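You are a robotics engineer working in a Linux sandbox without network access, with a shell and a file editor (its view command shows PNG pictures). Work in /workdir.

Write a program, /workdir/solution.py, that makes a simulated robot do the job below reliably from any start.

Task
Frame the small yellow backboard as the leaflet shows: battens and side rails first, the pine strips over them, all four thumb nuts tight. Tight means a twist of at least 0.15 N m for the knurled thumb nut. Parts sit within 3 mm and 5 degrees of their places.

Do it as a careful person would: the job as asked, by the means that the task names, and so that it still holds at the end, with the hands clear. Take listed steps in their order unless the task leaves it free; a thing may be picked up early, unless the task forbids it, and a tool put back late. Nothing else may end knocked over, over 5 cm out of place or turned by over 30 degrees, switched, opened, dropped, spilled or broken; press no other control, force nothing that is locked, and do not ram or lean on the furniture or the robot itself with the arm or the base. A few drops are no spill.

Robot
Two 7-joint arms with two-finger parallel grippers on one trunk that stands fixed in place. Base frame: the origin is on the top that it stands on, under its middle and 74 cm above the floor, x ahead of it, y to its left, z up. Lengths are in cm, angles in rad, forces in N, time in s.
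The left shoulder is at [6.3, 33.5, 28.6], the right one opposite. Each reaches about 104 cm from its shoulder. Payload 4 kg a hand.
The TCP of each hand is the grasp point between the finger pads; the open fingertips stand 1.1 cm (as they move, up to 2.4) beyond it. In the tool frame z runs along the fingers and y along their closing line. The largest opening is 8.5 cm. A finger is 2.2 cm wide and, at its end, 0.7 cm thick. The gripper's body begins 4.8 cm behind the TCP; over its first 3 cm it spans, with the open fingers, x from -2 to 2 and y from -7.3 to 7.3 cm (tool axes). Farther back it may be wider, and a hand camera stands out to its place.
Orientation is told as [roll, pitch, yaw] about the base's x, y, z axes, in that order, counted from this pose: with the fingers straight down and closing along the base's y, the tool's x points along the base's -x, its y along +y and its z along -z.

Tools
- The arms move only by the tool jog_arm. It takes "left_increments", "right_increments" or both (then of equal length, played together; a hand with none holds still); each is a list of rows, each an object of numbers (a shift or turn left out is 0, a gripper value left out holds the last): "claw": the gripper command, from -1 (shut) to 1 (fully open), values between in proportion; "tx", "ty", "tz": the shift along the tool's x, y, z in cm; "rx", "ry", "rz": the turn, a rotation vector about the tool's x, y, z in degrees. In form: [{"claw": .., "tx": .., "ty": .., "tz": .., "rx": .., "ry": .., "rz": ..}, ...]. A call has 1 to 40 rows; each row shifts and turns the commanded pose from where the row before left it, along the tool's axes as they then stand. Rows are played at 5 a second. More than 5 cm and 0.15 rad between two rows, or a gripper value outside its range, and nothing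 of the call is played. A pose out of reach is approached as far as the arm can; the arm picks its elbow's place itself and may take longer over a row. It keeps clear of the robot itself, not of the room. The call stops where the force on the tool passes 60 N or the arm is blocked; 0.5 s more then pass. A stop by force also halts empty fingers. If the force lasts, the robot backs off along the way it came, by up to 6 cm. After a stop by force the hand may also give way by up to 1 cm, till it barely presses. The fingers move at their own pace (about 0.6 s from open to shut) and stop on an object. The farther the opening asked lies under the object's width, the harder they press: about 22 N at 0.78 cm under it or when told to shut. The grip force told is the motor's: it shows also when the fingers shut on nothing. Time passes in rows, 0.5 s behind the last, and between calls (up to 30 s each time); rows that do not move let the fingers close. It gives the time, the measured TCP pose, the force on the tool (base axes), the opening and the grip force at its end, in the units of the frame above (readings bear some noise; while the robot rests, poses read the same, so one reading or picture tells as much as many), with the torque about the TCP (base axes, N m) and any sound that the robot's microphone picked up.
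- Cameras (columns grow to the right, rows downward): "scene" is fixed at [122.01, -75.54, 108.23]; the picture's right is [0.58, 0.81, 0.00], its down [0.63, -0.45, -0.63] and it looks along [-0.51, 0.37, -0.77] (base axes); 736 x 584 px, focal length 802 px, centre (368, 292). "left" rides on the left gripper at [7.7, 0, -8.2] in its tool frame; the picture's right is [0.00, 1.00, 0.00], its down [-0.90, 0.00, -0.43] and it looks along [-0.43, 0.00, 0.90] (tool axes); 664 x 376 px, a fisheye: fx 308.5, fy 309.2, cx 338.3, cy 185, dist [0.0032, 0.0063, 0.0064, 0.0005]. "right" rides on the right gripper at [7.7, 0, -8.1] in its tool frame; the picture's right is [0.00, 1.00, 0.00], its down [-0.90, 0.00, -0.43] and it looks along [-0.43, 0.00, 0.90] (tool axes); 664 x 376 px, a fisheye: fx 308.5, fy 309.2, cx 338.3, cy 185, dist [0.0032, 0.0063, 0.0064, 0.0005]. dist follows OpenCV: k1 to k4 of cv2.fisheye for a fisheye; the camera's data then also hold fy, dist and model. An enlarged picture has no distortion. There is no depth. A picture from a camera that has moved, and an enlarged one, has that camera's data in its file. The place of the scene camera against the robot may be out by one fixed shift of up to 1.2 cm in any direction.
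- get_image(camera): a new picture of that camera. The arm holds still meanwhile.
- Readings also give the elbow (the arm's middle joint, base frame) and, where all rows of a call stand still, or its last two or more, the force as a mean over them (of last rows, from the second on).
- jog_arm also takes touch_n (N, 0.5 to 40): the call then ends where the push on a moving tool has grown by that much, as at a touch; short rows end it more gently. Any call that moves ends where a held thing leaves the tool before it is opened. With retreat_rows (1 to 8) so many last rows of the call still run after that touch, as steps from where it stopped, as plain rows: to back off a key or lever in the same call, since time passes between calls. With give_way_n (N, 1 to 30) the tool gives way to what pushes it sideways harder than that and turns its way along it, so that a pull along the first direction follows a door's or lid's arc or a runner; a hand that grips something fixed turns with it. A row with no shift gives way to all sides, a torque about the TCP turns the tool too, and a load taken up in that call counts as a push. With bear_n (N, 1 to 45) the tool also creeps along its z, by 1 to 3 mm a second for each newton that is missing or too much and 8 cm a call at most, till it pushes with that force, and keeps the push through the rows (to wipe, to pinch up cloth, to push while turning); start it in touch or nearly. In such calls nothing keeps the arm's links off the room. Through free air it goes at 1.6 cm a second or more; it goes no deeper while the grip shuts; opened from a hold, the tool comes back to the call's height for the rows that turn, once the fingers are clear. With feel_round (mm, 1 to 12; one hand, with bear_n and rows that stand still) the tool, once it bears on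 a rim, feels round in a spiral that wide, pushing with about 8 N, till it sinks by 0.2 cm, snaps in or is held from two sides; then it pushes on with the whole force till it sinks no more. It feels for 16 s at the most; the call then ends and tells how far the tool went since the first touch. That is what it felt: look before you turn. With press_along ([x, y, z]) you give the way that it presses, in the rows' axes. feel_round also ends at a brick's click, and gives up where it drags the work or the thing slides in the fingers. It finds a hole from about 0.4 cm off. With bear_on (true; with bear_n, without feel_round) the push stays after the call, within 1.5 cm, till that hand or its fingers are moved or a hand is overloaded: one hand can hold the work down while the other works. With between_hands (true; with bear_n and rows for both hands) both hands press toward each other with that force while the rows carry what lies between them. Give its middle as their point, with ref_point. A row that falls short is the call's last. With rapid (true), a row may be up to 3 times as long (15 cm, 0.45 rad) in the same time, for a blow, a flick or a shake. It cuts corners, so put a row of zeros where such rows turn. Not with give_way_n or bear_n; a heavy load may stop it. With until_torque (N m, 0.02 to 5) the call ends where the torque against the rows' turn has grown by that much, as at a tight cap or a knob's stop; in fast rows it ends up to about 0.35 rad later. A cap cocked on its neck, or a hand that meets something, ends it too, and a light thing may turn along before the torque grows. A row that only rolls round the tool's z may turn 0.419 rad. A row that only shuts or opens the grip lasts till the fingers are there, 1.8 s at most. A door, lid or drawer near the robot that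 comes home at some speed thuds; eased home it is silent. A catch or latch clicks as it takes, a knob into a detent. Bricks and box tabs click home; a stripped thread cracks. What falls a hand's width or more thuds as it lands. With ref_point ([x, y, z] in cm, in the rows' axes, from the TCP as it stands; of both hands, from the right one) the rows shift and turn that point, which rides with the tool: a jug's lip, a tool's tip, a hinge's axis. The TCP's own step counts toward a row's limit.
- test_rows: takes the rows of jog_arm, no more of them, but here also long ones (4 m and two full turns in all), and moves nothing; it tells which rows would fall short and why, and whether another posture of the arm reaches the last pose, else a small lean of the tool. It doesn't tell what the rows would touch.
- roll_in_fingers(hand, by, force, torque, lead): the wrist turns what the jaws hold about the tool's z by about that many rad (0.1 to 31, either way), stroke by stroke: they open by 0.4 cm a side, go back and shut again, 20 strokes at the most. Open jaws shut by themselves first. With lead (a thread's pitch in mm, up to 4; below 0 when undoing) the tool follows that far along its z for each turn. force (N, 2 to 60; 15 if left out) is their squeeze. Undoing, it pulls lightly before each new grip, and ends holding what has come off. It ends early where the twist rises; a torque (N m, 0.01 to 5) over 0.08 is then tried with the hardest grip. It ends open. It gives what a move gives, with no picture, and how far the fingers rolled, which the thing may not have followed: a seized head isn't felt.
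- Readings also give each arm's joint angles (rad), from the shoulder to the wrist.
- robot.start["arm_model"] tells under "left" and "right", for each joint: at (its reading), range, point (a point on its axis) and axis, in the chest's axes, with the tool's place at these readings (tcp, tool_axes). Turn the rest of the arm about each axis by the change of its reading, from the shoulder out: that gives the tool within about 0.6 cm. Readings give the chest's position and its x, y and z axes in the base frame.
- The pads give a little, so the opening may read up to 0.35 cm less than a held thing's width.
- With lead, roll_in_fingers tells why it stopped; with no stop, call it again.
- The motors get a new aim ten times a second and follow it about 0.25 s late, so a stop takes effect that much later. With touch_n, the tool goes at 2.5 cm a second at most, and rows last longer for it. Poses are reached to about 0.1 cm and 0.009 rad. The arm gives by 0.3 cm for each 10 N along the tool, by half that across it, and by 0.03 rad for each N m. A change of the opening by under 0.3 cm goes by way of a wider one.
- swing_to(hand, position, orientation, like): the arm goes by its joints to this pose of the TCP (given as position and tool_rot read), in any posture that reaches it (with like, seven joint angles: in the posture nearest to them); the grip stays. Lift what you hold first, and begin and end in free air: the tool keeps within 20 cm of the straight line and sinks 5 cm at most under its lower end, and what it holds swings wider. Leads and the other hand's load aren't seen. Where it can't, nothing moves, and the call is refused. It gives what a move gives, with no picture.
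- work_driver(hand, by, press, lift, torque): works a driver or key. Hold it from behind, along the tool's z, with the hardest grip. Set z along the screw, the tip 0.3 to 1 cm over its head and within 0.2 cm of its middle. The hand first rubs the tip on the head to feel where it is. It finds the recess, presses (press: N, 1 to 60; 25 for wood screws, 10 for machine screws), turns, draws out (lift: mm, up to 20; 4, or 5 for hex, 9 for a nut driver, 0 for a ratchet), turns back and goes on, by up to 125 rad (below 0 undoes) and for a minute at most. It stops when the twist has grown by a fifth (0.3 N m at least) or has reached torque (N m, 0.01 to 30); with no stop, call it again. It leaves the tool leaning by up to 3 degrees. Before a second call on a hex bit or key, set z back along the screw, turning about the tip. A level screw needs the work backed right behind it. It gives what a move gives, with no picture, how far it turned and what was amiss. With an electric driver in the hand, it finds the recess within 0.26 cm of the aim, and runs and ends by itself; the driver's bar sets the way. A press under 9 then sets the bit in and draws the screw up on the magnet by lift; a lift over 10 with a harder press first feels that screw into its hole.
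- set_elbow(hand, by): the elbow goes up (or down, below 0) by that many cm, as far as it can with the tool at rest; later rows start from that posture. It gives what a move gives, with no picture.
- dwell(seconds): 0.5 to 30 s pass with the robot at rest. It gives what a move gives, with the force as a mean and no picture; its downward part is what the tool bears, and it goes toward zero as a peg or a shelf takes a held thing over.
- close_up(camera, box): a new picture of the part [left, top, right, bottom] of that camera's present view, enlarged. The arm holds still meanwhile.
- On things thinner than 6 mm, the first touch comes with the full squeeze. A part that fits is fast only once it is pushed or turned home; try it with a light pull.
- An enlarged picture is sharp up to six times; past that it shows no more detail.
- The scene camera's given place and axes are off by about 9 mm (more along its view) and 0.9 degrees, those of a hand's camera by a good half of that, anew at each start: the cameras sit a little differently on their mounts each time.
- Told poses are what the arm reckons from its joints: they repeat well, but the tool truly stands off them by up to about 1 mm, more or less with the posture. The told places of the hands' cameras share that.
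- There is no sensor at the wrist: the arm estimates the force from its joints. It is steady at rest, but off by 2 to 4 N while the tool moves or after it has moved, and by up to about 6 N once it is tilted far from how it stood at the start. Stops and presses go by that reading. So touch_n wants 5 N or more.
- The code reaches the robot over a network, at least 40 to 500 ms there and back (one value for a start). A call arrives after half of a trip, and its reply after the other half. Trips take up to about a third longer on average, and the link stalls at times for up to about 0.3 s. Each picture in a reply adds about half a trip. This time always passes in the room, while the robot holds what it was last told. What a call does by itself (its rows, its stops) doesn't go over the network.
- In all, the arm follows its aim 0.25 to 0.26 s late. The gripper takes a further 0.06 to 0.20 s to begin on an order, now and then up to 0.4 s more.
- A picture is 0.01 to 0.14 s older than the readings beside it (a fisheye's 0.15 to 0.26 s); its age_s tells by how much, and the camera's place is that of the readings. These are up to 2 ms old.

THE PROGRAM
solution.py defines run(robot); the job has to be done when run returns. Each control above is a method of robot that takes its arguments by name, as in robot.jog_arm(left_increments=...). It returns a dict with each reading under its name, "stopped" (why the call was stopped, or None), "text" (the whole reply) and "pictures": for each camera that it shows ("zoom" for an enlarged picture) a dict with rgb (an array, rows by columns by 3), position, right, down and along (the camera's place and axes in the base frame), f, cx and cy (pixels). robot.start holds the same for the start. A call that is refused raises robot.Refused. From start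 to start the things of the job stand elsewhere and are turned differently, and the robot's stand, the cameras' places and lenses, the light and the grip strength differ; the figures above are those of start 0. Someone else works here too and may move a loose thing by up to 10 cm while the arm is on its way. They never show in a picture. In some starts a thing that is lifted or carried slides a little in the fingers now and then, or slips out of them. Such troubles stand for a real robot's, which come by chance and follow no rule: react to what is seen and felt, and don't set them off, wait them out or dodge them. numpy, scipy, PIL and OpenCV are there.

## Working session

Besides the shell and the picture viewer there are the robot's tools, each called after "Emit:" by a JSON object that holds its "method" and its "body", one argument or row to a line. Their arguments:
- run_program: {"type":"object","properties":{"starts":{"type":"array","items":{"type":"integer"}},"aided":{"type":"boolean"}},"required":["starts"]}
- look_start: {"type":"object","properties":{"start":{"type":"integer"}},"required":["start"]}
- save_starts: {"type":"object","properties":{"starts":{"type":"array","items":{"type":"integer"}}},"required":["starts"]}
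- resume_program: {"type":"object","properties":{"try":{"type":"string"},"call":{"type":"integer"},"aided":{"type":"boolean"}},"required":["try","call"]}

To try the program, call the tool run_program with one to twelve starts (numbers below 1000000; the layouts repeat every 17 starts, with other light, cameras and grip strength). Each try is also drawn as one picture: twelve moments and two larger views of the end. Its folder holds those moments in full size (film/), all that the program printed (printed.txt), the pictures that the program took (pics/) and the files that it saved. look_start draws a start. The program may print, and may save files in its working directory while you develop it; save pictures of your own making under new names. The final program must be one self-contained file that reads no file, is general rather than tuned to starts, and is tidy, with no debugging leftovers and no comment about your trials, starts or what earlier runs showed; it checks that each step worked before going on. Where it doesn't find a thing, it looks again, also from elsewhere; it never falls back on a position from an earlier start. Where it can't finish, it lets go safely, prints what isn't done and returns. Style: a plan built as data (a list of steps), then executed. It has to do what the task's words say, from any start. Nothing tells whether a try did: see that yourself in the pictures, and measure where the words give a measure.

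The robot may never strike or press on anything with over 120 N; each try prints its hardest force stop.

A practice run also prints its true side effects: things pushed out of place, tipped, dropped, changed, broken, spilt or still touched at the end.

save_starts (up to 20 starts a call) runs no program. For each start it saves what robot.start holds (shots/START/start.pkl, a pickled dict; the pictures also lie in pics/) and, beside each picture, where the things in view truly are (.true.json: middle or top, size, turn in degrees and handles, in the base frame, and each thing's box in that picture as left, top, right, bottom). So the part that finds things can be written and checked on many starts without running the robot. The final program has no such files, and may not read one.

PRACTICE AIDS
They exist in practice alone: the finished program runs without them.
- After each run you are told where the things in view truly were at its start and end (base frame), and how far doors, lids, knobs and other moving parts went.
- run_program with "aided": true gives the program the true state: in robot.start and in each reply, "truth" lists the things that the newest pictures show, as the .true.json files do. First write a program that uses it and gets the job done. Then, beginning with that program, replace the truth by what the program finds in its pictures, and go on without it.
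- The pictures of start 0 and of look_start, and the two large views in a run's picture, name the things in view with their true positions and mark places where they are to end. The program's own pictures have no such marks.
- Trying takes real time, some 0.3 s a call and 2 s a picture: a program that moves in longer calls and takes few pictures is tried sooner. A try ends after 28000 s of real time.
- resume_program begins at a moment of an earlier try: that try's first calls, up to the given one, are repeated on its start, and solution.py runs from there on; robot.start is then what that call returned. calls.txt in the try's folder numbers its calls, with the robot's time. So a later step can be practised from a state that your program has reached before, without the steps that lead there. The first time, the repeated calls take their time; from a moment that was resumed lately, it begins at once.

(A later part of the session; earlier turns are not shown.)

Emit:
{"method": "run_program", "body": {
  "starts": [193,210,202,219,189,190,192,227],
  "aided": true
}}

```text
start 193: the program ran to its end; ended at 70 s after 39 calls; force stops 0; side effects: none; picture: runs/018_start193/film.png
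truly, at the start (base frame, cm): small yellow backboard middle [52.0, -12.5, 3.4], turned 0.0 degrees; yellow frame batten middle [33.0, -17.0, 1.8], turned 90.0 degrees; yellow frame batten middle [71.0, -17.0, 1.8], turned 90.0 degrees; brown side rail middle [27.5, -17.0, 1.8], turned 90.0 degrees; brown side rail middle [76.6, -24.6, 1.8], turned -98.0 degrees; short pine cover strip middle [22.8, -20.1, 1.5], turned 96.0 degrees; short pine cover strip middle [82.0, -17.0, 1.5], turned 90.0 degrees; long pine cover strip middle [14.0, -9.1, 1.5], turned -102.0 degrees; long pine cover strip middle [98.5, -14.4, 0.6], turned 100.0 degrees; knurled thumb nut middle [43.6, -30.8, 1.5], turned 104.0 degrees; knurled thumb nut middle [36.7, -35.7, 0.6], turned 128.0 degrees; knurled thumb nut middle [69.1, -36.0, 0.6], turned 5.0 degrees; knurled thumb nut middle [54.8, -32.1, 1.5], turned 161.0 degrees; picture frame leaflet middle [58.9, 14.4, 13.3], turned -6.0 degrees; frame work board middle [52.0, -17.0, 0.5], turned 0.0 degrees
truly, at the end (base frame, cm): small yellow backboard middle [52.0, -12.5, 3.4], turned 0.0 degrees; yellow frame batten middle [33.0, -17.0, 1.8], turned 90.0 degrees; yellow frame batten middle [71.0, -17.0, 1.8], turned 90.0 degrees; brown side rail middle [27.5, -17.0, 1.8], turned 90.0 degrees; brown side rail middle [76.6, -24.6, 1.8], turned -98.0 degrees; short pine cover strip middle [22.8, -20.1, 1.5], turned 96.0 degrees; short pine cover strip middle [82.0, -17.0, 1.5], turned 90.0 degrees; long pine cover strip middle [14.0, -9.1, 1.5], turned -102.0 degrees; long pine cover strip middle [106.0, -16.1, 0.6], turned 101.0 degrees; knurled thumb nut middle [43.6, -30.8, 1.5], turned 104.0 degrees; knurled thumb nut middle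 [36.7, -35.7, 0.6], turned 128.0 degrees; knurled thumb nut middle [69.1, -36.0, 0.6], turned 5.0 degrees; knurled thumb nut middle [54.8, -32.1, 1.5], turned 161.0 degrees; frame work board middle [52.0, -17.0, 0.5], turned 0.0 degrees
long strip there is no way to take the long strip

start 210: the program ran to its end; ended at 127 s after 57 calls; force stops 0; side effects: none; picture: runs/018_start210/film.png
truly, at the start (base frame, cm): small yellow backboard middle [52.0, -12.5, 3.4], turned 0.0 degrees; yellow frame batten middle [33.0, -17.0, 1.8], turned 90.0 degrees; yellow frame batten middle [71.0, -17.0, 1.8], turned 90.0 degrees; brown side rail middle [27.5, -17.0, 1.8], turned 90.0 degrees; brown side rail middle [76.6, -24.6, 1.8], turned -98.0 degrees; short pine cover strip middle [22.8, -20.1, 1.5], turned 96.0 degrees; short pine cover strip middle [82.0, -17.0, 1.5], turned 90.0 degrees; long pine cover strip middle [14.0, -9.1, 1.5], turned -102.0 degrees; long pine cover strip middle [98.5, -14.4, 0.6], turned 100.0 degrees; knurled thumb nut middle [43.6, -30.8, 1.5], turned 104.0 degrees; knurled thumb nut middle [36.7, -35.7, 0.6], turned 128.0 degrees; knurled thumb nut middle [69.1, -36.0, 0.6], turned 5.0 degrees; knurled thumb nut middle [54.8, -32.1, 1.5], turned 161.0 degrees; picture frame leaflet middle [58.9, 14.4, 13.3], turned -6.0 degrees; frame work board middle [52.0, -17.0, 0.5], turned 0.0 degrees
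truly, at the end (base frame, cm): small yellow backboard middle [52.0, -12.5, 3.4], turned 0.0 degrees; yellow frame batten middle [33.0, -17.0, 1.8], turned 90.0 degrees; yellow frame batten middle [71.0, -17.0, 1.8], turned 90.0 degrees; brown side rail middle [27.5, -17.0, 1.8], turned 90.0 degrees; brown side rail middle [76.6, -24.6, 1.8], turned -98.0 degrees; short pine cover strip middle [22.8, -20.1, 1.5], turned 96.0 degrees; short pine cover strip middle [82.1, -17.1, 1.5], turned 90.0 degrees; long pine cover strip middle [14.0, -9.1, 1.5], turned -102.0 degrees; long pine cover strip middle [101.6, -14.2, 0.6], turned 40.0 degrees; knurled thumb nut middle [43.6, -30.8, 1.5], turned 104.0 degrees; knurled thumb nut middle [36.7, -35.7, 0.6], turned 128.0 degrees; knurled thumb nut middle [69.1, -36.0, 0.6], turned 5.0 degrees; knurled thumb nut middle [54.8, -32.1, 1.5], turned 161.0 degrees
ok

start 202: the program ran to its end; ended at 115 s after 57 calls; force stops 0; side effects: none; picture: runs/018_start202/film.png
truly, at the start (base frame, cm): small yellow backboard middle [52.9, -12.5, 3.4], turned 2.0 degrees; yellow frame batten middle [34.0, -17.6, 1.8], turned 92.0 degrees; yellow frame batten middle [72.0, -16.5, 1.8], turned 92.0 degrees; brown side rail middle [28.5, -17.7, 1.8], turned 92.0 degrees; brown side rail middle [77.5, -16.3, 1.8], turned 92.0 degrees; short pine cover strip middle [23.0, -17.9, 1.5], turned 92.0 degrees; short pine cover strip middle [95.9, -13.1, 1.1], turned -70.0 degrees; long pine cover strip middle [17.1, -22.8, 1.5], turned 90.0 degrees; long pine cover strip middle [87.7, -10.2, 1.5], turned 97.0 degrees; knurled thumb nut middle [46.3, -26.2, 1.5], turned 1.0 degrees; knurled thumb nut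 middle [39.6, -34.4, 0.8], turned 74.0 degrees; knurled thumb nut middle [54.3, -28.3, 1.5], turned 176.0 degrees; knurled thumb nut middle [62.8, -31.6, 1.5], turned -82.0 degrees; picture frame leaflet middle [60.8, 12.7, 13.3], turned 0.0 degrees; frame work board middle [53.0, -17.0, 0.5], turned 2.0 degrees
truly, at the end (base frame, cm): small yellow backboard middle [52.9, -12.5, 3.4], turned 2.0 degrees; yellow frame batten middle [34.0, -17.6, 1.8], turned 92.0 degrees; yellow frame batten middle [72.0, -16.5, 1.8], turned 92.0 degrees; brown side rail middle [28.5, -17.7, 1.8], turned 92.0 degrees; brown side rail middle [77.5, -16.3, 1.8], turned 92.0 degrees; short pine cover strip middle [23.0, -17.9, 1.5], turned 92.0 degrees; short pine cover strip middle [94.6, -13.2, 1.4], turned -30.0 degrees; long pine cover strip middle [17.0, -22.8, 1.5], turned 90.0 degrees; long pine cover strip middle [84.7, -11.4, 1.5], turned 114.0 degrees; knurled thumb nut middle [46.3, -26.2, 1.5], turned 1.0 degrees; knurled thumb nut middle [39.6, -34.4, 0.8], turned 74.0 degrees; knurled thumb nut middle [54.3, -28.3, 1.5], turned 176.0 degrees; knurled thumb nut middle [62.8, -31.6, 1.5], turned -82.0 degrees; picture frame leaflet middle [60.8, 12.7, 13.3], turned 0.0 degrees; frame work board middle [53.0, -17.0, 0.5], turned 2.0 degrees
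ok

start 219: the program ran to its end; ended at 136 s after 57 calls; force stops 0; side effects: none; picture: runs/018_start219/film.png
truly, at the start (base frame, cm): small yellow backboard middle [52.9, -12.5, 3.4], turned 2.0 degrees; yellow frame batten middle [34.0, -17.6, 1.8], turned 92.0 degrees; yellow frame batten middle [72.0, -16.4, 1.8], turned 92.0 degrees; brown side rail middle [28.5, -17.7, 1.8], turned 92.0 degrees; brown side rail middle [77.5, -16.3, 1.8], turned 92.0 degrees; short pine cover strip middle [23.0, -17.9, 1.5], turned 92.0 degrees; short pine cover strip middle [95.9, -13.0, 1.1], turned -70.0 degrees; long pine cover strip middle [17.1, -22.8, 1.5], turned 90.0 degrees; long pine cover strip middle [87.7, -10.2, 1.5], turned 97.0 degrees; knurled thumb nut middle [46.3, -26.2, 1.5], turned 1.0 degrees; knurled thumb nut middle [39.6, -34.3, 0.8], turned 74.0 degrees; knurled thumb nut middle [54.3, -28.3, 1.5], turned 176.0 degrees; knurled thumb nut middle [62.8, -31.6, 1.5], turned -82.0 degrees; picture frame leaflet middle [60.8, 12.7, 13.3], turned 0.0 degrees; frame work board middle [53.0, -17.0, 0.5], turned 2.0 degrees
truly, at the end (base frame, cm): small yellow backboard middle [52.9, -12.5, 3.4], turned 2.0 degrees; yellow frame batten middle [34.0, -17.6, 1.8], turned 92.0 degrees; yellow frame batten middle [72.0, -16.4, 1.8], turned 92.0 degrees; brown side rail middle [28.5, -17.7, 1.8], turned 92.0 degrees; brown side rail middle [77.5, -16.3, 1.8], turned 92.0 degrees; short pine cover strip middle [23.0, -17.9, 1.5], turned 92.0 degrees; short pine cover strip middle [94.5, -13.4, 1.4], turned -30.0 degrees; long pine cover strip middle [17.1, -22.8, 1.5], turned 90.0 degrees; long pine cover strip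 middle [84.1, -11.8, 1.5], turned 115.0 degrees; knurled thumb nut middle [46.3, -26.2, 1.5], turned 1.0 degrees; knurled thumb nut middle [39.6, -34.4, 0.8], turned 74.0 degrees; knurled thumb nut middle [54.3, -28.3, 1.5], turned 176.0 degrees; knurled thumb nut middle [62.8, -31.6, 1.5], turned -82.0 degrees; picture frame leaflet middle [60.8, 12.7, 13.3], turned 0.0 degrees; frame work board middle [53.0, -17.0, 0.5], turned 2.0 degrees
ok

start 189: the program ran to its end; ended at 134 s after 66 calls; force stops 0; side effects: none; picture: runs/018_start189/film.png
truly, at the start (base frame, cm): small yellow backboard middle [52.0, -12.5, 3.4], turned 0.0 degrees; yellow frame batten middle [33.0, -17.0, 1.8], turned 90.0 degrees; yellow frame batten middle [71.0, -17.0, 1.8], turned 90.0 degrees; brown side rail middle [27.5, -17.0, 1.8], turned 90.0 degrees; brown side rail middle [76.2, -18.5, 1.8], turned 95.0 degrees; short pine cover strip middle [22.0, -17.0, 1.5], turned 90.0 degrees; short pine cover strip middle [82.0, -17.0, 1.5], turned 90.0 degrees; long pine cover strip middle [10.4, -15.2, 1.2], turned -89.0 degrees; long pine cover strip middle [92.4, -14.3, 1.4], turned -74.0 degrees; knurled thumb nut middle [39.1, -35.7, 0.6], turned 124.0 degrees; knurled thumb nut middle [32.4, -35.2, 0.6], turned -121.0 degrees; knurled thumb nut middle [67.3, -35.7, 0.6], turned 120.0 degrees; knurled thumb nut middle [61.3, -30.5, 1.5], turned 83.0 degrees; picture frame leaflet middle [58.5, 14.6, 13.3], turned 5.0 degrees; frame work board middle [52.0, -17.0, 0.5], turned 0.0 degrees
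truly, at the end (base frame, cm): small yellow backboard middle [52.0, -12.5, 3.4], turned 0.0 degrees; yellow frame batten middle [33.0, -17.0, 1.8], turned 90.0 degrees; yellow frame batten middle [71.0, -17.0, 1.8], turned 90.0 degrees; brown side rail middle [27.5, -17.0, 1.8], turned 90.0 degrees; brown side rail middle [76.2, -18.5, 1.8], turned 95.0 degrees; short pine cover strip middle [22.0, -17.0, 1.5], turned 90.0 degrees; short pine cover strip middle [80.6, -17.3, 1.5], turned 101.0 degrees; long pine cover strip middle [10.4, -15.2, 1.2], turned -94.0 degrees; long pine cover strip middle [57.1, -27.4, 1.5], turned 15.0 degrees; knurled thumb nut middle [39.1, -35.7, 0.6], turned 124.0 degrees; knurled thumb nut middle [32.4, -35.2, 0.6], turned -121.0 degrees; knurled thumb nut middle [67.3, -35.7, 0.6], turned 120.0 degrees; knurled thumb nut middle [61.3, -30.5, 1.5], turned 83.0 degrees; frame work board middle [52.0, -17.0, 0.5], turned 0.0 degrees
ok
ok

start 190: the program ran to its end; ended at 113 s after 48 calls; force stops 0; side effects: none; picture: runs/018_start190/film.png
truly, at the start (base frame, cm): small yellow backboard middle [52.0, -12.5, 3.4], turned 0.0 degrees; yellow frame batten middle [33.0, -17.0, 1.8], turned 90.0 degrees; yellow frame batten middle [71.0, -17.0, 1.8], turned 90.0 degrees; brown side rail middle [27.5, -17.0, 1.8], turned 90.0 degrees; brown side rail middle [76.5, -17.0, 1.8], turned 90.0 degrees; short pine cover strip middle [22.0, -17.0, 1.5], turned 90.0 degrees; short pine cover strip middle [82.0, -17.0, 1.5], turned 90.0 degrees; long pine cover strip middle [15.1, -13.0, 1.5], turned 92.0 degrees; long pine cover strip middle [88.5, -13.1, 1.5], turned -79.0 degrees; knurled thumb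 nut middle [41.6, -33.7, 1.1], turned -163.0 degrees; knurled thumb nut middle [43.8, -27.9, 1.5], turned 119.0 degrees; knurled thumb nut middle [71.1, -36.1, 0.6], turned -172.0 degrees; knurled thumb nut middle [61.8, -34.3, 1.2], turned 0.0 degrees; picture frame leaflet middle [44.5, 16.3, 13.3], turned -1.0 degrees; frame work board middle [52.0, -17.0, 0.5], turned 0.0 degrees
truly, at the end (base frame, cm): small yellow backboard middle [52.0, -12.5, 3.4], turned 0.0 degrees; yellow frame batten middle [33.0, -17.0, 1.8], turned 90.0 degrees; yellow frame batten middle [71.0, -17.0, 1.8], turned 90.0 degrees; brown side rail middle [27.5, -17.0, 1.8], turned 90.0 degrees; brown side rail middle [76.1, -16.9, 1.8], turned 85.0 degrees; short pine cover strip middle [22.0, -17.0, 1.5], turned 90.0 degrees; short pine cover strip middle [80.1, -16.7, 1.5], turned 74.0 degrees; long pine cover strip middle [15.1, -13.0, 1.5], turned 92.0 degrees; long pine cover strip middle [84.8, -12.4, 1.5], turned -110.0 degrees; knurled thumb nut middle [41.6, -33.7, 1.1], turned -163.0 degrees; knurled thumb nut middle [43.8, -27.9, 1.5], turned 119.0 degrees; knurled thumb nut middle [71.1, -36.1, 0.6], turned -172.0 degrees; knurled thumb nut middle [61.8, -34.3, 1.2], turned 0.0 degrees; frame work board middle [52.0, -17.0, 0.5], turned 0.0 degrees; picture frame leaflet middle [44.5, 16.3, 13.3], turned -1.0 degrees
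ok

start 192: the program ran to its end; ended at 108 s after 51 calls; force stops 0; side effects: none; picture: runs/018_start192/film.png
truly, at the start (base frame, cm): small yellow backboard middle [52.0, -12.5, 3.4], turned 0.0 degrees; yellow frame batten middle [33.0, -17.0, 1.8], turned 90.0 degrees; yellow frame batten middle [71.0, -17.0, 1.8], turned 90.0 degrees; brown side rail middle [27.5, -17.0, 1.8], turned 90.0 degrees; brown side rail middle [76.5, -17.0, 1.8], turned 90.0 degrees; short pine cover strip middle [22.0, -17.0, 1.5], turned 90.0 degrees; short pine cover strip middle [83.5, -9.9, 1.5], turned 71.0 degrees; long pine cover strip middle [10.7, -14.9, 1.2], turned -84.0 degrees; long pine cover strip middle [90.8, -11.9, 1.5], turned -91.0 degrees; knurled thumb nut middle [52.9, -36.0, 0.6], turned -16.0 degrees; knurled thumb nut middle [28.7, -31.9, 1.5], turned -52.0 degrees; knurled thumb nut middle [55.5, -28.2, 1.5], turned 0.0 degrees; knurled thumb nut middle [62.3, -31.9, 1.5], turned -62.0 degrees; picture frame leaflet middle [55.0, 13.8, 13.3], turned -3.0 degrees; frame work board middle [52.0, -17.0, 0.5], turned 0.0 degrees
truly, at the end (base frame, cm): small yellow backboard middle [53.6, -12.9, 3.4], turned 0.0 degrees; yellow frame batten middle [34.6, -17.5, 1.8], turned 90.0 degrees; yellow frame batten middle [72.6, -17.2, 1.8], turned 90.0 degrees; brown side rail middle [29.1, -17.5, 1.8], turned 90.0 degrees; brown side rail middle [78.1, -17.2, 1.8], turned 90.0 degrees; short pine cover strip middle [23.6, -17.6, 1.5], turned 90.0 degrees; short pine cover strip middle [85.1, -10.0, 1.5], turned 72.0 degrees; long pine cover strip middle [12.1, -15.6, 0.6], turned -90.0 degrees; long pine cover strip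 middle [92.4, -11.9, 1.5], turned -120.0 degrees; knurled thumb nut middle [52.9, -36.0, 0.6], turned -16.0 degrees; knurled thumb nut middle [30.4, -32.4, 1.5], turned -52.0 degrees; knurled thumb nut middle [57.2, -28.5, 1.5], turned 0.0 degrees; knurled thumb nut middle [64.0, -32.2, 1.5], turned -61.0 degrees; frame work board middle [53.6, -17.4, 0.5], turned 0.0 degrees
ok
long strip the fingers missed the long strip

start 227: the program ran to its end; ended at 104 s after 57 calls; force stops 0; side effects: none; picture: runs/018_start227/film.png
truly, at the start (base frame, cm): small yellow backboard middle [52.0, -12.5, 3.4], turned 0.0 degrees; yellow frame batten middle [33.0, -17.0, 1.8], turned 90.0 degrees; yellow frame batten middle [71.0, -17.0, 1.8], turned 90.0 degrees; brown side rail middle [27.5, -17.0, 1.8], turned 90.0 degrees; brown side rail middle [76.6, -24.6, 1.8], turned -98.0 degrees; short pine cover strip middle [22.8, -20.1, 1.5], turned 96.0 degrees; short pine cover strip middle [82.0, -17.0, 1.5], turned 90.0 degrees; long pine cover strip middle [14.0, -9.1, 1.5], turned -102.0 degrees; long pine cover strip middle [98.5, -14.4, 0.6], turned 100.0 degrees; knurled thumb nut middle [43.6, -30.8, 1.5], turned 104.0 degrees; knurled thumb nut middle [36.7, -35.7, 0.6], turned 128.0 degrees; knurled thumb nut middle [69.1, -36.0, 0.6], turned 5.0 degrees; knurled thumb nut middle [54.8, -32.1, 1.5], turned 161.0 degrees; picture frame leaflet middle [58.9, 14.4, 13.3], turned -6.0 degrees; frame work board middle [52.0, -17.0, 0.5], turned 0.0 degrees
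truly, at the end (base frame, cm): small yellow backboard middle [52.0, -12.5, 3.4], turned 0.0 degrees; yellow frame batten middle [33.0, -17.0, 1.8], turned 90.0 degrees; yellow frame batten middle [71.0, -17.0, 1.8], turned 90.0 degrees; brown side rail middle [27.5, -17.0, 1.8], turned 90.0 degrees; brown side rail middle [76.6, -24.6, 1.8], turned -98.0 degrees; short pine cover strip middle [22.8, -20.1, 1.5], turned 96.0 degrees; short pine cover strip middle [82.0, -17.0, 1.5], turned 90.0 degrees; long pine cover strip middle [14.0, -9.1, 1.5], turned -102.0 degrees; long pine cover strip middle [101.6, -14.5, 0.6], turned 40.0 degrees; knurled thumb nut middle [43.6, -30.8, 1.5], turned 104.0 degrees; knurled thumb nut middle [36.7, -35.7, 0.6], turned 128.0 degrees; knurled thumb nut middle [69.1, -36.0, 0.6], turned 5.0 degrees; knurled thumb nut middle [54.8, -32.1, 1.5], turned 161.0 degrees
ok
```

```bash
cd /workdir; ls runs | tail -20; cat runs/018_start193/out.txt | cut -c1-220 | head -80
```

```text
016_start77
016_start79
016_start80
017_start172
017_start174
017_start175
017_start176
017_start178
017_start181
017_start185
017_start186
018_start189
018_start190
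018_start192
018_start193
018_start202
018_start210
018_start219
018_start227
tmp
   #1 jog_8  [49.01,-47.26,38.02] yaw0.0 l-0.0 r0.0 d61 F[0.,0.,3.] Mz-0.04 o8.52 q[0.2,0.4,0.9,1.2,-0.3,1.6,-2.5] t2/2 
   #2 jog_  [49.02,-47.26,37.97] yaw0.0 l-0.0 r0.1 d61 F[1.,0.,2.] Mz0.18 o8.52 q[0.2,0.4,0.9,1.2,-0.3,1.6,-2.5] t4/4 
   #3 swin {'position': [52, -26, 30], 'orientation': [0, 0, 1.5707963267948966], 'like': [0.15, 0.45, 0, 1.4, 0, 1.3, -1.7]} [52.02,-25.97,29.98] yaw90.1 l-0.0 r0.0 d57 F[-1.,-1.,2.] Mz0.13 o8.52 q[0.1,0.4,0.,1.4,0.,1.4
left elbow [12.78,32.19,70.1][36.02,13.93,49.97]
   #4 jog_2  [51.99,-20.27,29.83] yaw90.0 l0.1 r0.0 d58 F[0.,-2.,2.] Mz0.14 o8.52 q[0.2,0.4,0.,1.4,0.,1.4,-1.8] t8/12 
   #5 jog_1  [51.97,-20.32,29.81] yaw90.0 l-0.1 r0.0 d58 F[0.,-1.,2.] Mz-0.02 o8.52 q[0.2,0.4,0.,1.4,0.,1.4,-1.8] t9/13 
   #6 PIC 0
   #7 jog_14  [32.18,-19.96,36.12] yaw179.6 l-8.9 r0.0 d51 F[0.,-1.,2.] Mz-0.02 o8.52 q[0.1,0.1,-0.3,1.6,0.,1.6,-0.4] t13/20 
   #8 jog_1  [32.18,-19.96,36.1] yaw179.6 l-9.0 r0.0 d51 F[0.,-1.,1.] Mz-0.06 o8.52 q[0.1,0.1,-0.3,1.6,0.,1.6,-0.4] t14/22 
   #9 PIC 1
   #10 jog_14  [27.36,-15.73,31.92] yaw270.4 l-0.2 r-10.9 d47 F[1.,-1.,2.] Mz0.12 o8.52 q[0.1,0.1,-0.4,1.8,-0.1,1.5,1.] t17/28 
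   #11 jog_1  [27.39,-15.73,31.93] yaw270.4 l-0.2 r-10.9 d47 F[1.,-1.,2.] Mz0.02 o8.52 q[0.1,0.1,-0.4,1.8,-0.1,1.5,1.] t18/29 
   #12 PIC 2
   #13 jog_8  [52.02,-14.77,27.76] yaw269.9 l-0.0 r-0.4 d58 F[0.,-1.,1.] Mz0.07 o8.52 q[0.1,0.5,-0.4,1.3,0.2,1.4,1.] t21/37 
   #14 jog_1  [51.95,-14.76,27.78] yaw269.9 l-0.1 r-0.2 d58 F[0.,0.,2.] Mz0.01 o8.52 q[0.1,0.5,-0.4,1.3,0.2,1.4,1.] t22/38 
   #15 PIC 3
   #16 jog_14  [51.88,-21.05,33.61] yaw179.9 l10.1 r-0.3 d55 F[0.,-1.,1.] Mz0.12 o8.52 q[0.2,0.3,-0.1,1.5,0.1,1.2,-0.3] t25/43 
   #17 jog_1  [51.88,-21.,33.57] yaw180.0 l10.0 r-0.2 d55 F[0.,-1.,0.] Mz0.15 o8.52 q[0.2,0.3,-0.1,1.5,0.1,1.2,-0.3] t26/45 
   #18 PIC 4
   #19 jog_9  [81.02,-19.75,32.53] yaw189.8 l22.1 r-0.1 d72 F[0.,0.,2.] Mz-0.01 o8.52 q[0.2,0.9,-0.1,0.4,0.1,1.4,0.] t29/50 
   #20 jog_1  [80.99,-19.75,32.55] yaw189.8 l22.2 r-0.1 d72 F[0.,0.,3.] Mz0.00 o8.52 q[0.2,0.9,-0.1,0.4,0.1,1.4,0.] t30/51 
   #21 PIC 5
   #22 jog_10  [77.73,-27.35,29.35] yaw130.3 l25.0 r0.2 d71 F[2.,0.,4.] Mz-0.07 o8.52 q[0.3,0.9,0.3,0.5,0.2,1.5,-1.] t33/56 
   #23 jog_1  [77.73,-27.35,29.36] yaw130.2 l25.0 r0.2 d71 F[2.,0.,4.] Mz-0.01 o8.52 q[0.3,0.9,0.3,0.5,0.2,1.5,-1.] t33/58 
   #24 PIC 6
 search short strip[81.98,-17.06,1.46] h90.1 T0 s0.94; batten[33.,-17.07,1.81] h90.1 T0 s0.90; batten[71.,-17.05,1.87] h90.0 T0 s0.91; short strip[22.83,-20.17,1.52] h95.9 T0 s0.88; long strip[98.54,-14.4,0.56] h99.8 T0 
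SURVEY mount[-0.263,0.063,0.002,-0.002,-0.003,0.004] backboard[52.02,-12.56,1.79] h-0.0 T0 s0.85 work board[51.95,-17.07,0.87] h0.0 T0 s0.63
  short strip[82.,-17.05,1.47] h90.0 T0 s0.94
  batten[33.,-17.06,1.8] h90.0 T0 s0.90
  batten[71.01,-17.06,1.85] h90.0 T0 s0.91
  short strip[22.83,-20.17,1.52] h95.8 T0 s0.88
  long strip[98.57,-14.42,0.56] h99.8 T0 s0.89
  side rail[27.51,-17.06,1.85] h90.0 T0 s0.86
  side rail[76.61,-24.64,1.87] h82.0 T0 s0.77
  long strip[14.02,-9.17,1.51] h78.0 T0 s0.75
  nut[43.62,-30.86,1.5] h-2.4 T0 s0.91
  nut[36.7,-35.72,0.6] h5.5 T0 s0.91
  nut[69.13,-36.05,0.65] h-0.9 T0 s0.89
  nut[54.82,-32.17,1.5] h-0.4 T0 s0.94
=== FETCH long strip[98.57,-14.42,0.56] h99.8 T0 s0.89 after call 24
 grasp long strip[98.57,-14.42,0.56] h99.8 T0 s0.89 -> c12.8 [99.34,-18.29,1.75] yaw214.7 l60.0 r-0.0 d72 o8.5 skew-65 x0.8
   #26 jog_14  [91.47,-23.73,9.22] yaw214.4 l59.8 r-0.4 d64 F[2.,-2.,0.] Mz0.52 o8.52 q[-0.5,1.4,-1.1,1.,0.6,0.2,0.7] t51/100 
   #27 jog_1  [91.5,-23.71,9.24] yaw214.3 l59.9 r-0.4 d64 F[2.,-2.,-1.] Mz0.32 o8.52 q[-0.5,1.4,-1.1,1.,0.6,0.2,0.7] t52/101 
   #28 PIC 7
 recheck long strip[98.55,-14.4,0.59] h99.8 T0 s0.83
 search  missing []
 grasp long strip[98.55,-14.4,0.59] h99.8 T0 s0.83 -> c11.9 [99.33,-18.27,1.63] yaw214.8 l60.0 r0.0 d72 o8.5 skew-65 x1.0
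 SHOVE top=False long strip[98.55,-14.4,0.59] h99.8 T0 s0.83 by [6.38,-0.02,0.] at [93.3,-6.56,2.4] yaw196.5 l60.0 r0.0 d65 expect [101.36,-14.41,0.59] h80
   #30 jog_6  [93.31,-6.6,4.84] yaw196.7 l59.9 r0.0 d65 F[0.,0.,2.] Mz0.17 o0.00 q[0.3,1.3,-0.1,1.,-0.1,-0.2,0.2] t55/108 
   #31 jog_9 {'touch_n': 6.0} [93.26,-6.45,2.46] yaw196.9 l59.9 r0.2 d65 F[1.,0.,3.] Mz0.00 o0.00 q[0.3,1.3,-0.1,1.,-0.1,-0.2,0.2] t57/111 
   #32 jog_22 {'touch_n': 9.0} [99.66,-6.42,2.54] yaw196.9 l59.9 r0.2 d71 F[1.,-1.,2.] Mz0.04 o0.00 q[0.3,1.5,0.,0.5,-0.1,0.1,0.2] t62/117 
   #33 jog_3  [99.63,-6.47,5.49] yaw196.9 l60.1 r0.2 d71 F[2.,0.,2.] Mz0.05 o0.00 q[0.3,1.4,0.,0.5,-0.1,0.1,0.2] t64/119 
 grasp long strip[101.36,-14.41,0.59] h79.8 T0 s0.83 -> c10.0 [101.03,-16.36,1.69] yaw209.8 l60.0 r0.0 d73 o8.2 skew-50 x-0.0
   #35 jog_6  [92.62,-20.89,9.27] yaw210.0 l60.1 r0.4 d63 F[3.,1.,1.] Mz0.00 o8.52 q[-0.3,1.3,-0.8,1.1,0.3,0.1,0.7] t66/122 
   #36 jog_1  [92.68,-21.02,9.21] yaw210.0 l60.1 r0.4 d63 F[3.,1.,1.] Mz0.03 o8.52 q[-0.3,1.3,-0.8,1.,0.3,0.1,0.7] t67/123 
   #37 PIC 8
 recheck long strip[101.36,-14.41,0.59] h79.8 T0 s0.00
 search long strip[106.05,-16.1,0.59] h100.9 T0 s0.81 missing []
 NO GRASP long strip[106.05,-16.1,0.59] h100.9 T0 s0.81
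 !! pick there is no way to take the long strip
   #38 jog_2  [92.68,-21.02,9.22] yaw210.0 l60.1 r0.4 d63 F[3.,1.,1.] Mz0.01 o8.52 q[-0.3,1.3,-0.8,1.,0.3,0.1,0.7] t68/128 
   #39 jog_6  [92.68,-21.06,14.25] yaw210.0 l60.1 r0.4 d63 F[1.,1.,1.] Mz-0.18 o8.52 q[-0.3,1.3,-0.8,1.1,0.3,0.1,0.6] t70/131 
END real 131 cpu 16
```

```bash
cd /workdir; cat src/a_head.py src/f_plan.py
```

```text
"""Frames the yellow backboard: battens, side rails, pine strips, then the four thumb nuts.

The right hand does the work and its camera does the looking.  Every thing is found by fitting
the edges of its shape to pictures.  Lengths are in cm, angles in degrees unless said otherwise,
and a pose is a 4 x 4 matrix in the base frame.
"""
import contextlib
import copy
import functools
import itertools
from collections import namedtuple

import cv2
import numpy as np
from scipy.spatial.transform import Rotation

cv2.setNumThreads(1)

# ---------------------------------------------------------------- the kit and the plan

Kind = namedtuple('Kind', 'size dowel_holes stud_holes')
KINDS = {
    'batten': Kind((28.0, 2.4, 1.8), 6.0, 12.8),
    'side rail': Kind((15.1, 2.4, 1.8), 4.0, None),
    'short strip': Kind((20.0, 2.4, 1.2), 4.0, 8.8),
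    'long strip': Kind((23.1, 2.4, 1.2), 6.0, None),
    'nut': Kind((2.52, 2.52, 1.2), None, None),
}
BACKBOARD_SIZE = (28.0, 20.0, 0.9)
WORK_BOARD_SIZE = (80.0, 32.0, 0.9)
DOWEL_TOP, STUD_TOP = 2.9, 4.15     # over the backboard's face

# The steps in the leaflet's order.  Each names what is done to a part, and the middle and the turn
# of the part's place in the frame of the backboard's face.
Step = namedtuple('Step', 'action kind x y z turn')
CORNERS = [(x, y) for y in (8.8, -8.8) for x in (-12.8, 12.8)]
PLAN = (
    [Step('fit', 'batten', 0.0, y, 0.9, 0) for y in (8.8, -8.8)]
    + [Step('fit', 'side rail', x, 0.0, 0.9, 90) for x in (-12.8, 12.8)]
    + [Step('fit', 'short strip', x, 0.0, 2.4, 90) for x in (-12.8, 12.8)]
    + [Step('fit', 'long strip', 0.0, y, 2.4, 0) for y in (8.8, -8.8)]
    + [Step('fit', 'nut', x, y, 3.6, 0) for x, y in CORNERS]
    + [Step('tighten', 'nut', x, y, 3.6, 0) for x, y in CORNERS]
)


# ---------------------------------------------------------------- poses

def frame(rotation=None, place=(0, 0, 0)):
    pose = np.eye(4)
    if rotation is not None:
        pose[:3, :3] = rotation
    pose[:3, 3] = place
    return pose


def shift(x=0.0, y=0.0, z=0.0):
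    return frame(place=(x, y, z))


def turn(axis, degrees):
    pose = np.eye(4)
    a, b = {'x': (1, 2), 'y': (2, 0), 'z': (0, 1)}[axis]
    cos, sin = np.cos(np.radians(degrees)), np.sin(np.radians(degrees))
    pose[a, a], pose[a, b], pose[b, a], pose[b, b] = cos, -sin, sin, cos
    return pose


def invert(pose):
    return np.linalg.inv(pose)


def apply(pose, points):
    return np.asarray(points) @ pose[:3, :3].T + pose[:3, 3]


def from_twist(twist):
    """The pose of a shift and a rotation vector (rad)."""
    return frame(cv2.Rodrigues(np.array(twist[3:], float))[0], twist[:3])


def to_twist(pose):
    return np.r_[pose[:3, 3], Rotation.from_matrix(pose[:3, :3]).as_rotvec()]


def heading(pose):
    return np.degrees(np.arctan2(pose[1, 0], pose[0, 0]))


def tilt(pose):
    """The angle between the pose's z axis and the vertical, whichever end is up."""
    return np.degrees(np.arccos(min(1.0, abs(pose[2, 2]))))


def nearest_twin(pose, other):
    """The pose, or the same turned half round its z axis, whichever is nearer to the other."""
    return pose if pose[:3, 0] @ other[:3, 0] >= 0 else pose @ turn('z', 180)


def norm(vector):
    return float(np.linalg.norm(vector))


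# ---------------------------------------------------------------- planning grasps and landings

Style = namedtuple('Style', 'offset spin skew lean roll')
Grasp = namedtuple('Grasp', 'cost pose opening width held')
Shove = namedtuple('Shove', 'pose way on_top result')
AWKWARD = 7.8       # the cost from which a grasp is risky

TABLE = (shift(50, 0, -5), np.array([200.0, 200.0, 5.0]))
ROBOT = [(shift(*SHOULDER[:2], 16) @ turn('z', angle), np.array([4.8, 3.0, 16.0])) for angle in (0, 60, 120)] \
    + [(shift(z=20) @ turn('z', angle), np.array([5.5, 3.4, 20.0])) for angle in (0, 60, 120)]
LEFT_PARK = (36, 14, 50)
LEFT_HAND = (shift(*LEFT_PARK) @ shift(z=20), np.array([13.0, 11.0, 24.0]))


def surface(boxes, spacings):
    """Points spread over the faces of the boxes."""
    points = []
    for (pose, half), spacing in zip(boxes, spacings):
        axes = [np.linspace(-1, 1, int(np.ceil(2 * h / spacing)) + 1) for h in half]
        grid = np.stack(np.meshgrid(*axes), -1).reshape(-1, 3)
        points.append(apply(pose, grid[np.abs(grid).max(axis=1) == 1] * half))
    return np.vstack(points)


@functools.lru_cache(None)
def gripper_points(opening):
    return surface(gripper_boxes(opening), [0.75, 0.8, 1.1, 1.3] * 2 + [1.4, 3.1, 1.8])


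def part_points(part):
    """Points on the part's edges, in its own frame."""
    return part.shape.edges[::2, :3]


def levelled(part, held):
    """The tool's lean and roll that bring a held part nearest to lying flat, and what is left."""
    along, _, up = (DOWN @ held)[:3, :3].T
    if part.kind == 'nut':
        lean = (np.degrees(np.arctan2(-up[0], up[2])) + 165) % 360 - 165
        roll = np.degrees(np.arcsin(up[1]))
    else:
        roll = np.degrees(np.arctan(up[1] / (up[2] + 1e-9)))
        along = turn('x', np.clip(roll, -45, 45))[:3, :3] @ along
        lean = np.degrees(np.arctan(along[2] / along[0]))
    possible = np.clip((lean, roll), (-30, -45), (60, 45))
    return *possible, norm(possible - (lean, roll))


def grip_frame(part):
    """A frame in the part with z upward and y the way to close on it; its width and its height."""
    if part.kind == 'nut':
        up = part.pose[:3, 2] * np.sign(part.pose[2, 2] + 1e-9)
        level = np.cross((0, 0, 1), up) if tilt(part.pose) > 1 else np.cross(up, (1, 0, 0))
        level = level / norm(level)
        return frame(np.column_stack([np.cross(level, up), level, up]), apply(part.pose, (0, 0, 0.175))), 2.5, 0.85
    quarter = max(range(4), key=lambda k: (part.pose @ turn('x', 90 * k))[2, 2])
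    _, width, height = KINDS[part.kind].size
    return (part.pose @ turn('x', 90 * quarter), *((height, width) if quarter % 2 else (width, height)))


@functools.lru_cache(None)
def grip_styles(kind, flat, height):
    """Ways to meet a part: their costs, and the tool's poses in the part's grip frame.

    The second pose is the one that the fingers square the part up to as they close.
    """
    if kind == 'nut':
        styles = [Style(offset, spin, 0, lean, 0) for spin in range(0, 360, 15) for lean in range(-90, 91, 10)
                  for offset in ([np.clip(lean / 40, -0.75, 0.75)] if flat else (-0.6, 0, 0.6))]
    else:
        styles = [Style(*style) for style in itertools.product(
            range(-8, 9, 2), (0, 180), range(-65, 66, 5), range(-20, 61, 10), range(-20, 21, 10))]
        styles = [style for style in styles if (style.roll == 0 or abs(style.skew) <= 10)
                  and abs(style.offset) + 2 / np.cos(np.radians(style.skew)) < KINDS[kind].size[0] / 2 - 1.1]

    def pose(x, spin, skew, lean, roll):
        if kind == 'nut':
            return tool_pose((0, 0, 0), spin, lean) @ shift(x, 0, 0.525 - TIP)
        sine = np.sin(np.radians(lean))
        rise = 1.1 * abs(sine) + (0.2 if roll else 0) + (0.15 if skew else 0.25)
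        ahead = turn('z', spin + skew)[:3, 0] * -1.4 * sine * abs(sine)
        return tool_pose(ahead + (x, 0, rise - height / 2), spin + skew, lean, roll) @ shift(z=-TIP)

    costs = np.abs(styles) @ (1 / 4, 0, 1 / 10, 1 / 25, 1 / 8)
    if kind == 'nut' and not flat:
        costs += [4 * abs(np.sin(np.radians(style.spin))) + abs(style.offset) for style in styles]
    poses = np.array([pose(*style) for style in styles])
    return styles, costs, poses, np.array([pose(*style._replace(skew=0, roll=0)) for style in styles])


def approach(pose, distance):
    """The pose, raised in the plane of the fingers."""
    up = np.array([0, 0, 1]) - pose[2, 1] * pose[:3, 1]
    return frame(place=distance * up / norm(up)) @ pose


def lookout(pose):
    """Where the hand stands to look at a part that it is about to take."""
    return drawn_in(shift(z=2.0) @ pose @ shift(z=-11.0))


def retreat(opening):
    """How far the hand draws back as the fingers shut from a wide opening and grow longer."""
    return TIP - finger_reach(opening) if opening > 4.5 else 0.0


def roomiest(pose, up, across, width, lifts, supports, obstacles):
    """The best (ease, opening, shift upward) for a grasp, or None if the fingers have no room."""
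    options = []
    for margin in (0.9, 0.6, 0.35):
        opening = round(min(WIDE_OPEN, across + 2 * margin), 1)
        points = apply(pose, np.vstack([gripper_points(opening) + (0, 0, retreat(opening)),
                                        gripper_points(round(width, 1))]))
        lift = next((lift for lift in lifts if supports.clearance(points + lift * up) > 0.13), None)
        if lift is not None:
            room = min(obstacles.clearance(points + height * up) for height in (lift, lift + 1.5))
            if room > 0.05:
                options.append((min(room, margin, 0.6) - lift, opening, lift * up))
                if options[-1][0] >= 0.6:
                    break
    return max(options, key=lambda option: option[0], default=None)


def swing(pivot, degrees):
    """A turn about the vertical through a point."""
    return frame(place=pivot) @ turn('z', degrees) @ frame(place=-pivot)


def swing_cost(part, pivot, degrees, supports, obstacles):
    """What it costs if the part meets something as it is turned about a point where it lies."""
    swung = np.vstack([apply(swing(pivot, share * degrees) @ part.pose, part_points(part)) for share in (0.3, 0.6, 1)])
    return 1.5 * (obstacles.clearance(swung) < 0) + 6 * (supports.clearance(swung + (0, 0, 0.5)) < -0.02)


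def plan_grasps(part, supports, obstacles, present):
    """Yields grasps that are in reach and clear of everything else, the cheapest first.

    A direct grasp, which holds the part fit to be put in its place, costs less than one that only
    fetches it.  A grasp's pose is the tool's before the fingers shut.
    """
    base, width, height = grip_frame(part)
    styles, costs, poses, squared = grip_styles(part.kind, tilt(part.pose) < 15, height)
    if height > width:
        base = base @ shift(z=0.9)
    poses, helds = base @ poses, invert(base @ squared) @ part.pose
    if part.kind == 'nut':
        direct = [part.pose[2, 2] > 0.99 and style.lean == 0 for style in styles]
    else:
        direct = [height < width and abs(x) <= 2 and abs(lean) <= 10 and skew == roll == 0
                  for x, _, skew, lean, roll in styles]
    costs = costs + 2 * np.logical_not(direct) + abs(posture(poses)[:, 3] - posture(present)[0, 3]) / 500
    waiting = []
    for index in sorted(np.nonzero(in_reach(poses))[0], key=lambda i: costs[i])[:600]:
        while waiting and waiting[0].cost <= costs[index]:
            yield waiting.pop(0)
        pose, held, style = poses[index], helds[index], styles[index]
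        up, skew = -pose[:3, 2] if part.kind == 'nut' else base[:3, 2], np.radians(style.skew)
        across = (width + 2.2 * abs(np.sin(skew))) / np.cos(skew)
        best = roomiest(pose, up, across, width, np.arange(0, 0.55 - abs(style.roll) / 45, 0.15), supports, obstacles)
        if best:
            ease, opening, lift = best
            pose, held = frame(place=lift) @ pose, frame(place=-lift @ pose[:3, :3]) @ held
            cost = costs[index] + 5 * (0.6 - ease) + levelled(part, held)[2] / 8
            if skew:
                cost += swing_cost(part, apply(base, (style.offset, 0, 0)), style.skew, supports, obstacles)
            grasp = Grasp(cost, pose @ shift(z=retreat(opening)), opening, width, held)
            if in_reach(grasp.pose)[0]:
                waiting = sorted(waiting + [grasp], key=lambda grasp: grasp.cost)
    yield from waiting


def is_handy(part, held):
    """Whether a part that is held like this can be put in its place."""
    if part.kind == 'nut':
        level = held[2, 2] < -0.99 and abs(held[0, 3]) < 0.5
    else:
        level = tilt(held) < 14 and abs(held[1, 2]) < 0.07 and abs(held[0, 3]) < 3.2
    tips = (apply(invert(held), gripper_points(2.4))[:, 2] * -np.sign(held[2, 2])).min()
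    half = KINDS[part.kind].size[2] / 2
    return level and -half < tips < half - 0.35


def plan_landings(part, held, width, work_board, obstacles, present):
    """Yields tool poses that lay a held part on a free spot of the work board, handy to take it from."""
    lean, roll, _ = levelled(part, held)
    own = apply(held, part_points(part))
    points = np.vstack([own, gripper_points(round(width + 1.6, 1))])
    half = np.array(WORK_BOARD_SIZE[:2]) / 2
    spots = apply(work_board.pose, [(x, y, 0) for x in np.arange(-half[0], half[0], 1.5)
                                    for y in np.arange(-half[1] + 2.5, half[1] - 2, 1.5)])
    spots = np.array([frame(place=spot) for spot in spots])
    spots = spots[in_reach(spots @ tool_pose((0, 0, 2.6), 200), 3.5)]
    poses = []
    for yaw in range(0, 360, 15):
        pose = tool_pose((0, 0, 0), yaw, lean, roll)
        poses.append(spots @ shift(*-(pose @ held)[:2, 3], 0.12 - apply(pose, points)[:, 2].min()) @ pose)
    poses = np.concatenate(poses)
    poses = poses[in_reach(poses, 1.0)]
    costs = (np.linalg.norm((poses @ held - present @ held)[:, :2, 3], axis=1) / 12
             + abs(posture(poses)[:, 3] - posture(present)[0, 3]) / 60)
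    poses, onto_board = poses[np.argsort(costs)], invert(work_board.pose)
    for room in (2.8, 2.0, 1.2):
        for pose in poses:
            lying = apply(pose, own[::3])
            if ((abs(apply(onto_board, lying)[:, :2]) < half - 0.4 * room).all()
                    and obstacles.clearance(lying) > room and obstacles.clearance(apply(pose, points)) > 0.6):
                yield pose


def shut_fingers(place, yaw, lean):
    """The tool's pose with the shut fingers' tips over a place, and their lowest edge at its height."""
    return tool_pose(np.add(place, (0, 0, 1.1 * abs(np.sin(np.radians(lean))))), yaw, lean) @ shift(z=-TIP)


def hook_pose(part, contact, way, supports, obstacles):
    """Where the shut fingers reach down behind a point of a far bar to move it a way."""
    yaw = np.degrees(np.arctan2(*(SHOULDER - contact)[1::-1]))
    for lean, floor, gap in itertools.product((40, 50, 60), (0, WORK_BOARD_SIZE[2]), np.arange(1.8, 4.5, 0.3)):
        pose = shut_fingers((*(contact - gap * way / norm(way))[:2], floor + 0.25), yaw, lean)
        points = apply(pose, gripper_points(0.0))
        if (floor < contact[2] - 0.2 and in_reach([pose, frame(place=1.1 * way) @ pose]).all()
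                and Boxes(part.boxes()).clearance(points) > 0.3):
            swept = np.vstack([points + share * way for share in (0, 0.5, 1.1)])
            if min(supports.clearance(swept), obstacles.clearance(swept)) > 0.13:
                return pose
    return None


def plan_hook(part, cost, supports, obstacles, present):
    """For a far bar whose grasp has this cost: a shove at one of its ends that makes it easier to take."""
    half, options = KINDS[part.kind].size[0] / 2, []
    for end, degrees in itertools.product((-1, 1), range(-30, 31, 5)):
        contact, pivot = apply(part.pose, [(end * (half - 3), 0, 0), (-end * 0.7 * half, 0, 0)])
        way = apply(swing(pivot, degrees), contact) - contact
        if degrees and swing_cost(part, pivot, 1.1 * degrees, supports, obstacles) < 2:
            pose = hook_pose(part, contact, way, supports, obstacles)
            moved = Thing(part.kind, part.shape, swing(pivot, degrees) @ part.pose)
            grasp = pose is not None and next(plan_grasps(moved, supports, obstacles, present), None)
            if grasp and grasp.cost < cost - 1.2:
                options.append((grasp.cost + norm(moved.place - SHOULDER) / 5,
                                Shove(pose, way * (1 + 0.6 / norm(way)), False, moved.pose)))
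    return min(options, key=lambda option: option[0])[1] if options else None


def plan_drag(part, work_board, supports, obstacles):
    """For a part that the fingers cannot get round: a drag from on top, to where there is more room."""
    points = apply(part.pose, part_points(part))
    onto_board, half = invert(work_board.pose), np.array(WORK_BOARD_SIZE[:2]) / 2

    def state(way):
        moved = points + way
        overhang = (abs(apply(onto_board, moved)[:, :2]) - half).max()
        return np.array([obstacles.clearance(moved), supports.clearance(moved + (0, 0, 0.3)), -overhang])

    limits, options = np.minimum(state(np.zeros(3)), (0.2, 0.1, 1.0)) - 0.12, []
    for angle in range(0, 360, 15):
        for length in np.arange(0.5, 5.1, 0.5):
            way = length * turn('z', angle)[:3, 0]
            if (state(way) < limits).any():
                break
            remoteness = max(0.0, abs(norm((part.place + way - SHOULDER)[:2]) - 48) - 22)
            options.append((min(state(way)[0], 3.5) - 0.1 * abs(length - 2) - 0.5 * remoteness, way))
    if not options:
        return None
    way = max(options, key=lambda option: option[0])[1]
    top = points[np.linalg.norm((points - part.place)[:, :2], axis=1) < 1.8, 2].max()
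    poses = [shut_fingers((*(part.place + ahead * way / norm(way))[:2], top - 0.5), yaw, lean)
             for lean in (0, 20, -20, 40, 60) for ahead in (0, 0.6) for yaw in range(0, 360, 15)]
    options = [(min(0.4, obstacles.clearance(apply(pose, gripper_points(0.0)) + (0, 0, 0.5))), pose)
               for pose in poses if in_reach([pose, frame(place=way) @ pose]).all()]
    room, pose = max(options, default=(-1, None), key=lambda option: option[0] - tilt(option[1]) / 200
                     - abs(posture(option[1])[0, 3] - 150) / 2000)
    return Shove(pose, way * (1 + 0.8 / norm(way)), True, frame(place=way) @ part.pose) if room > -0.1 else None
```

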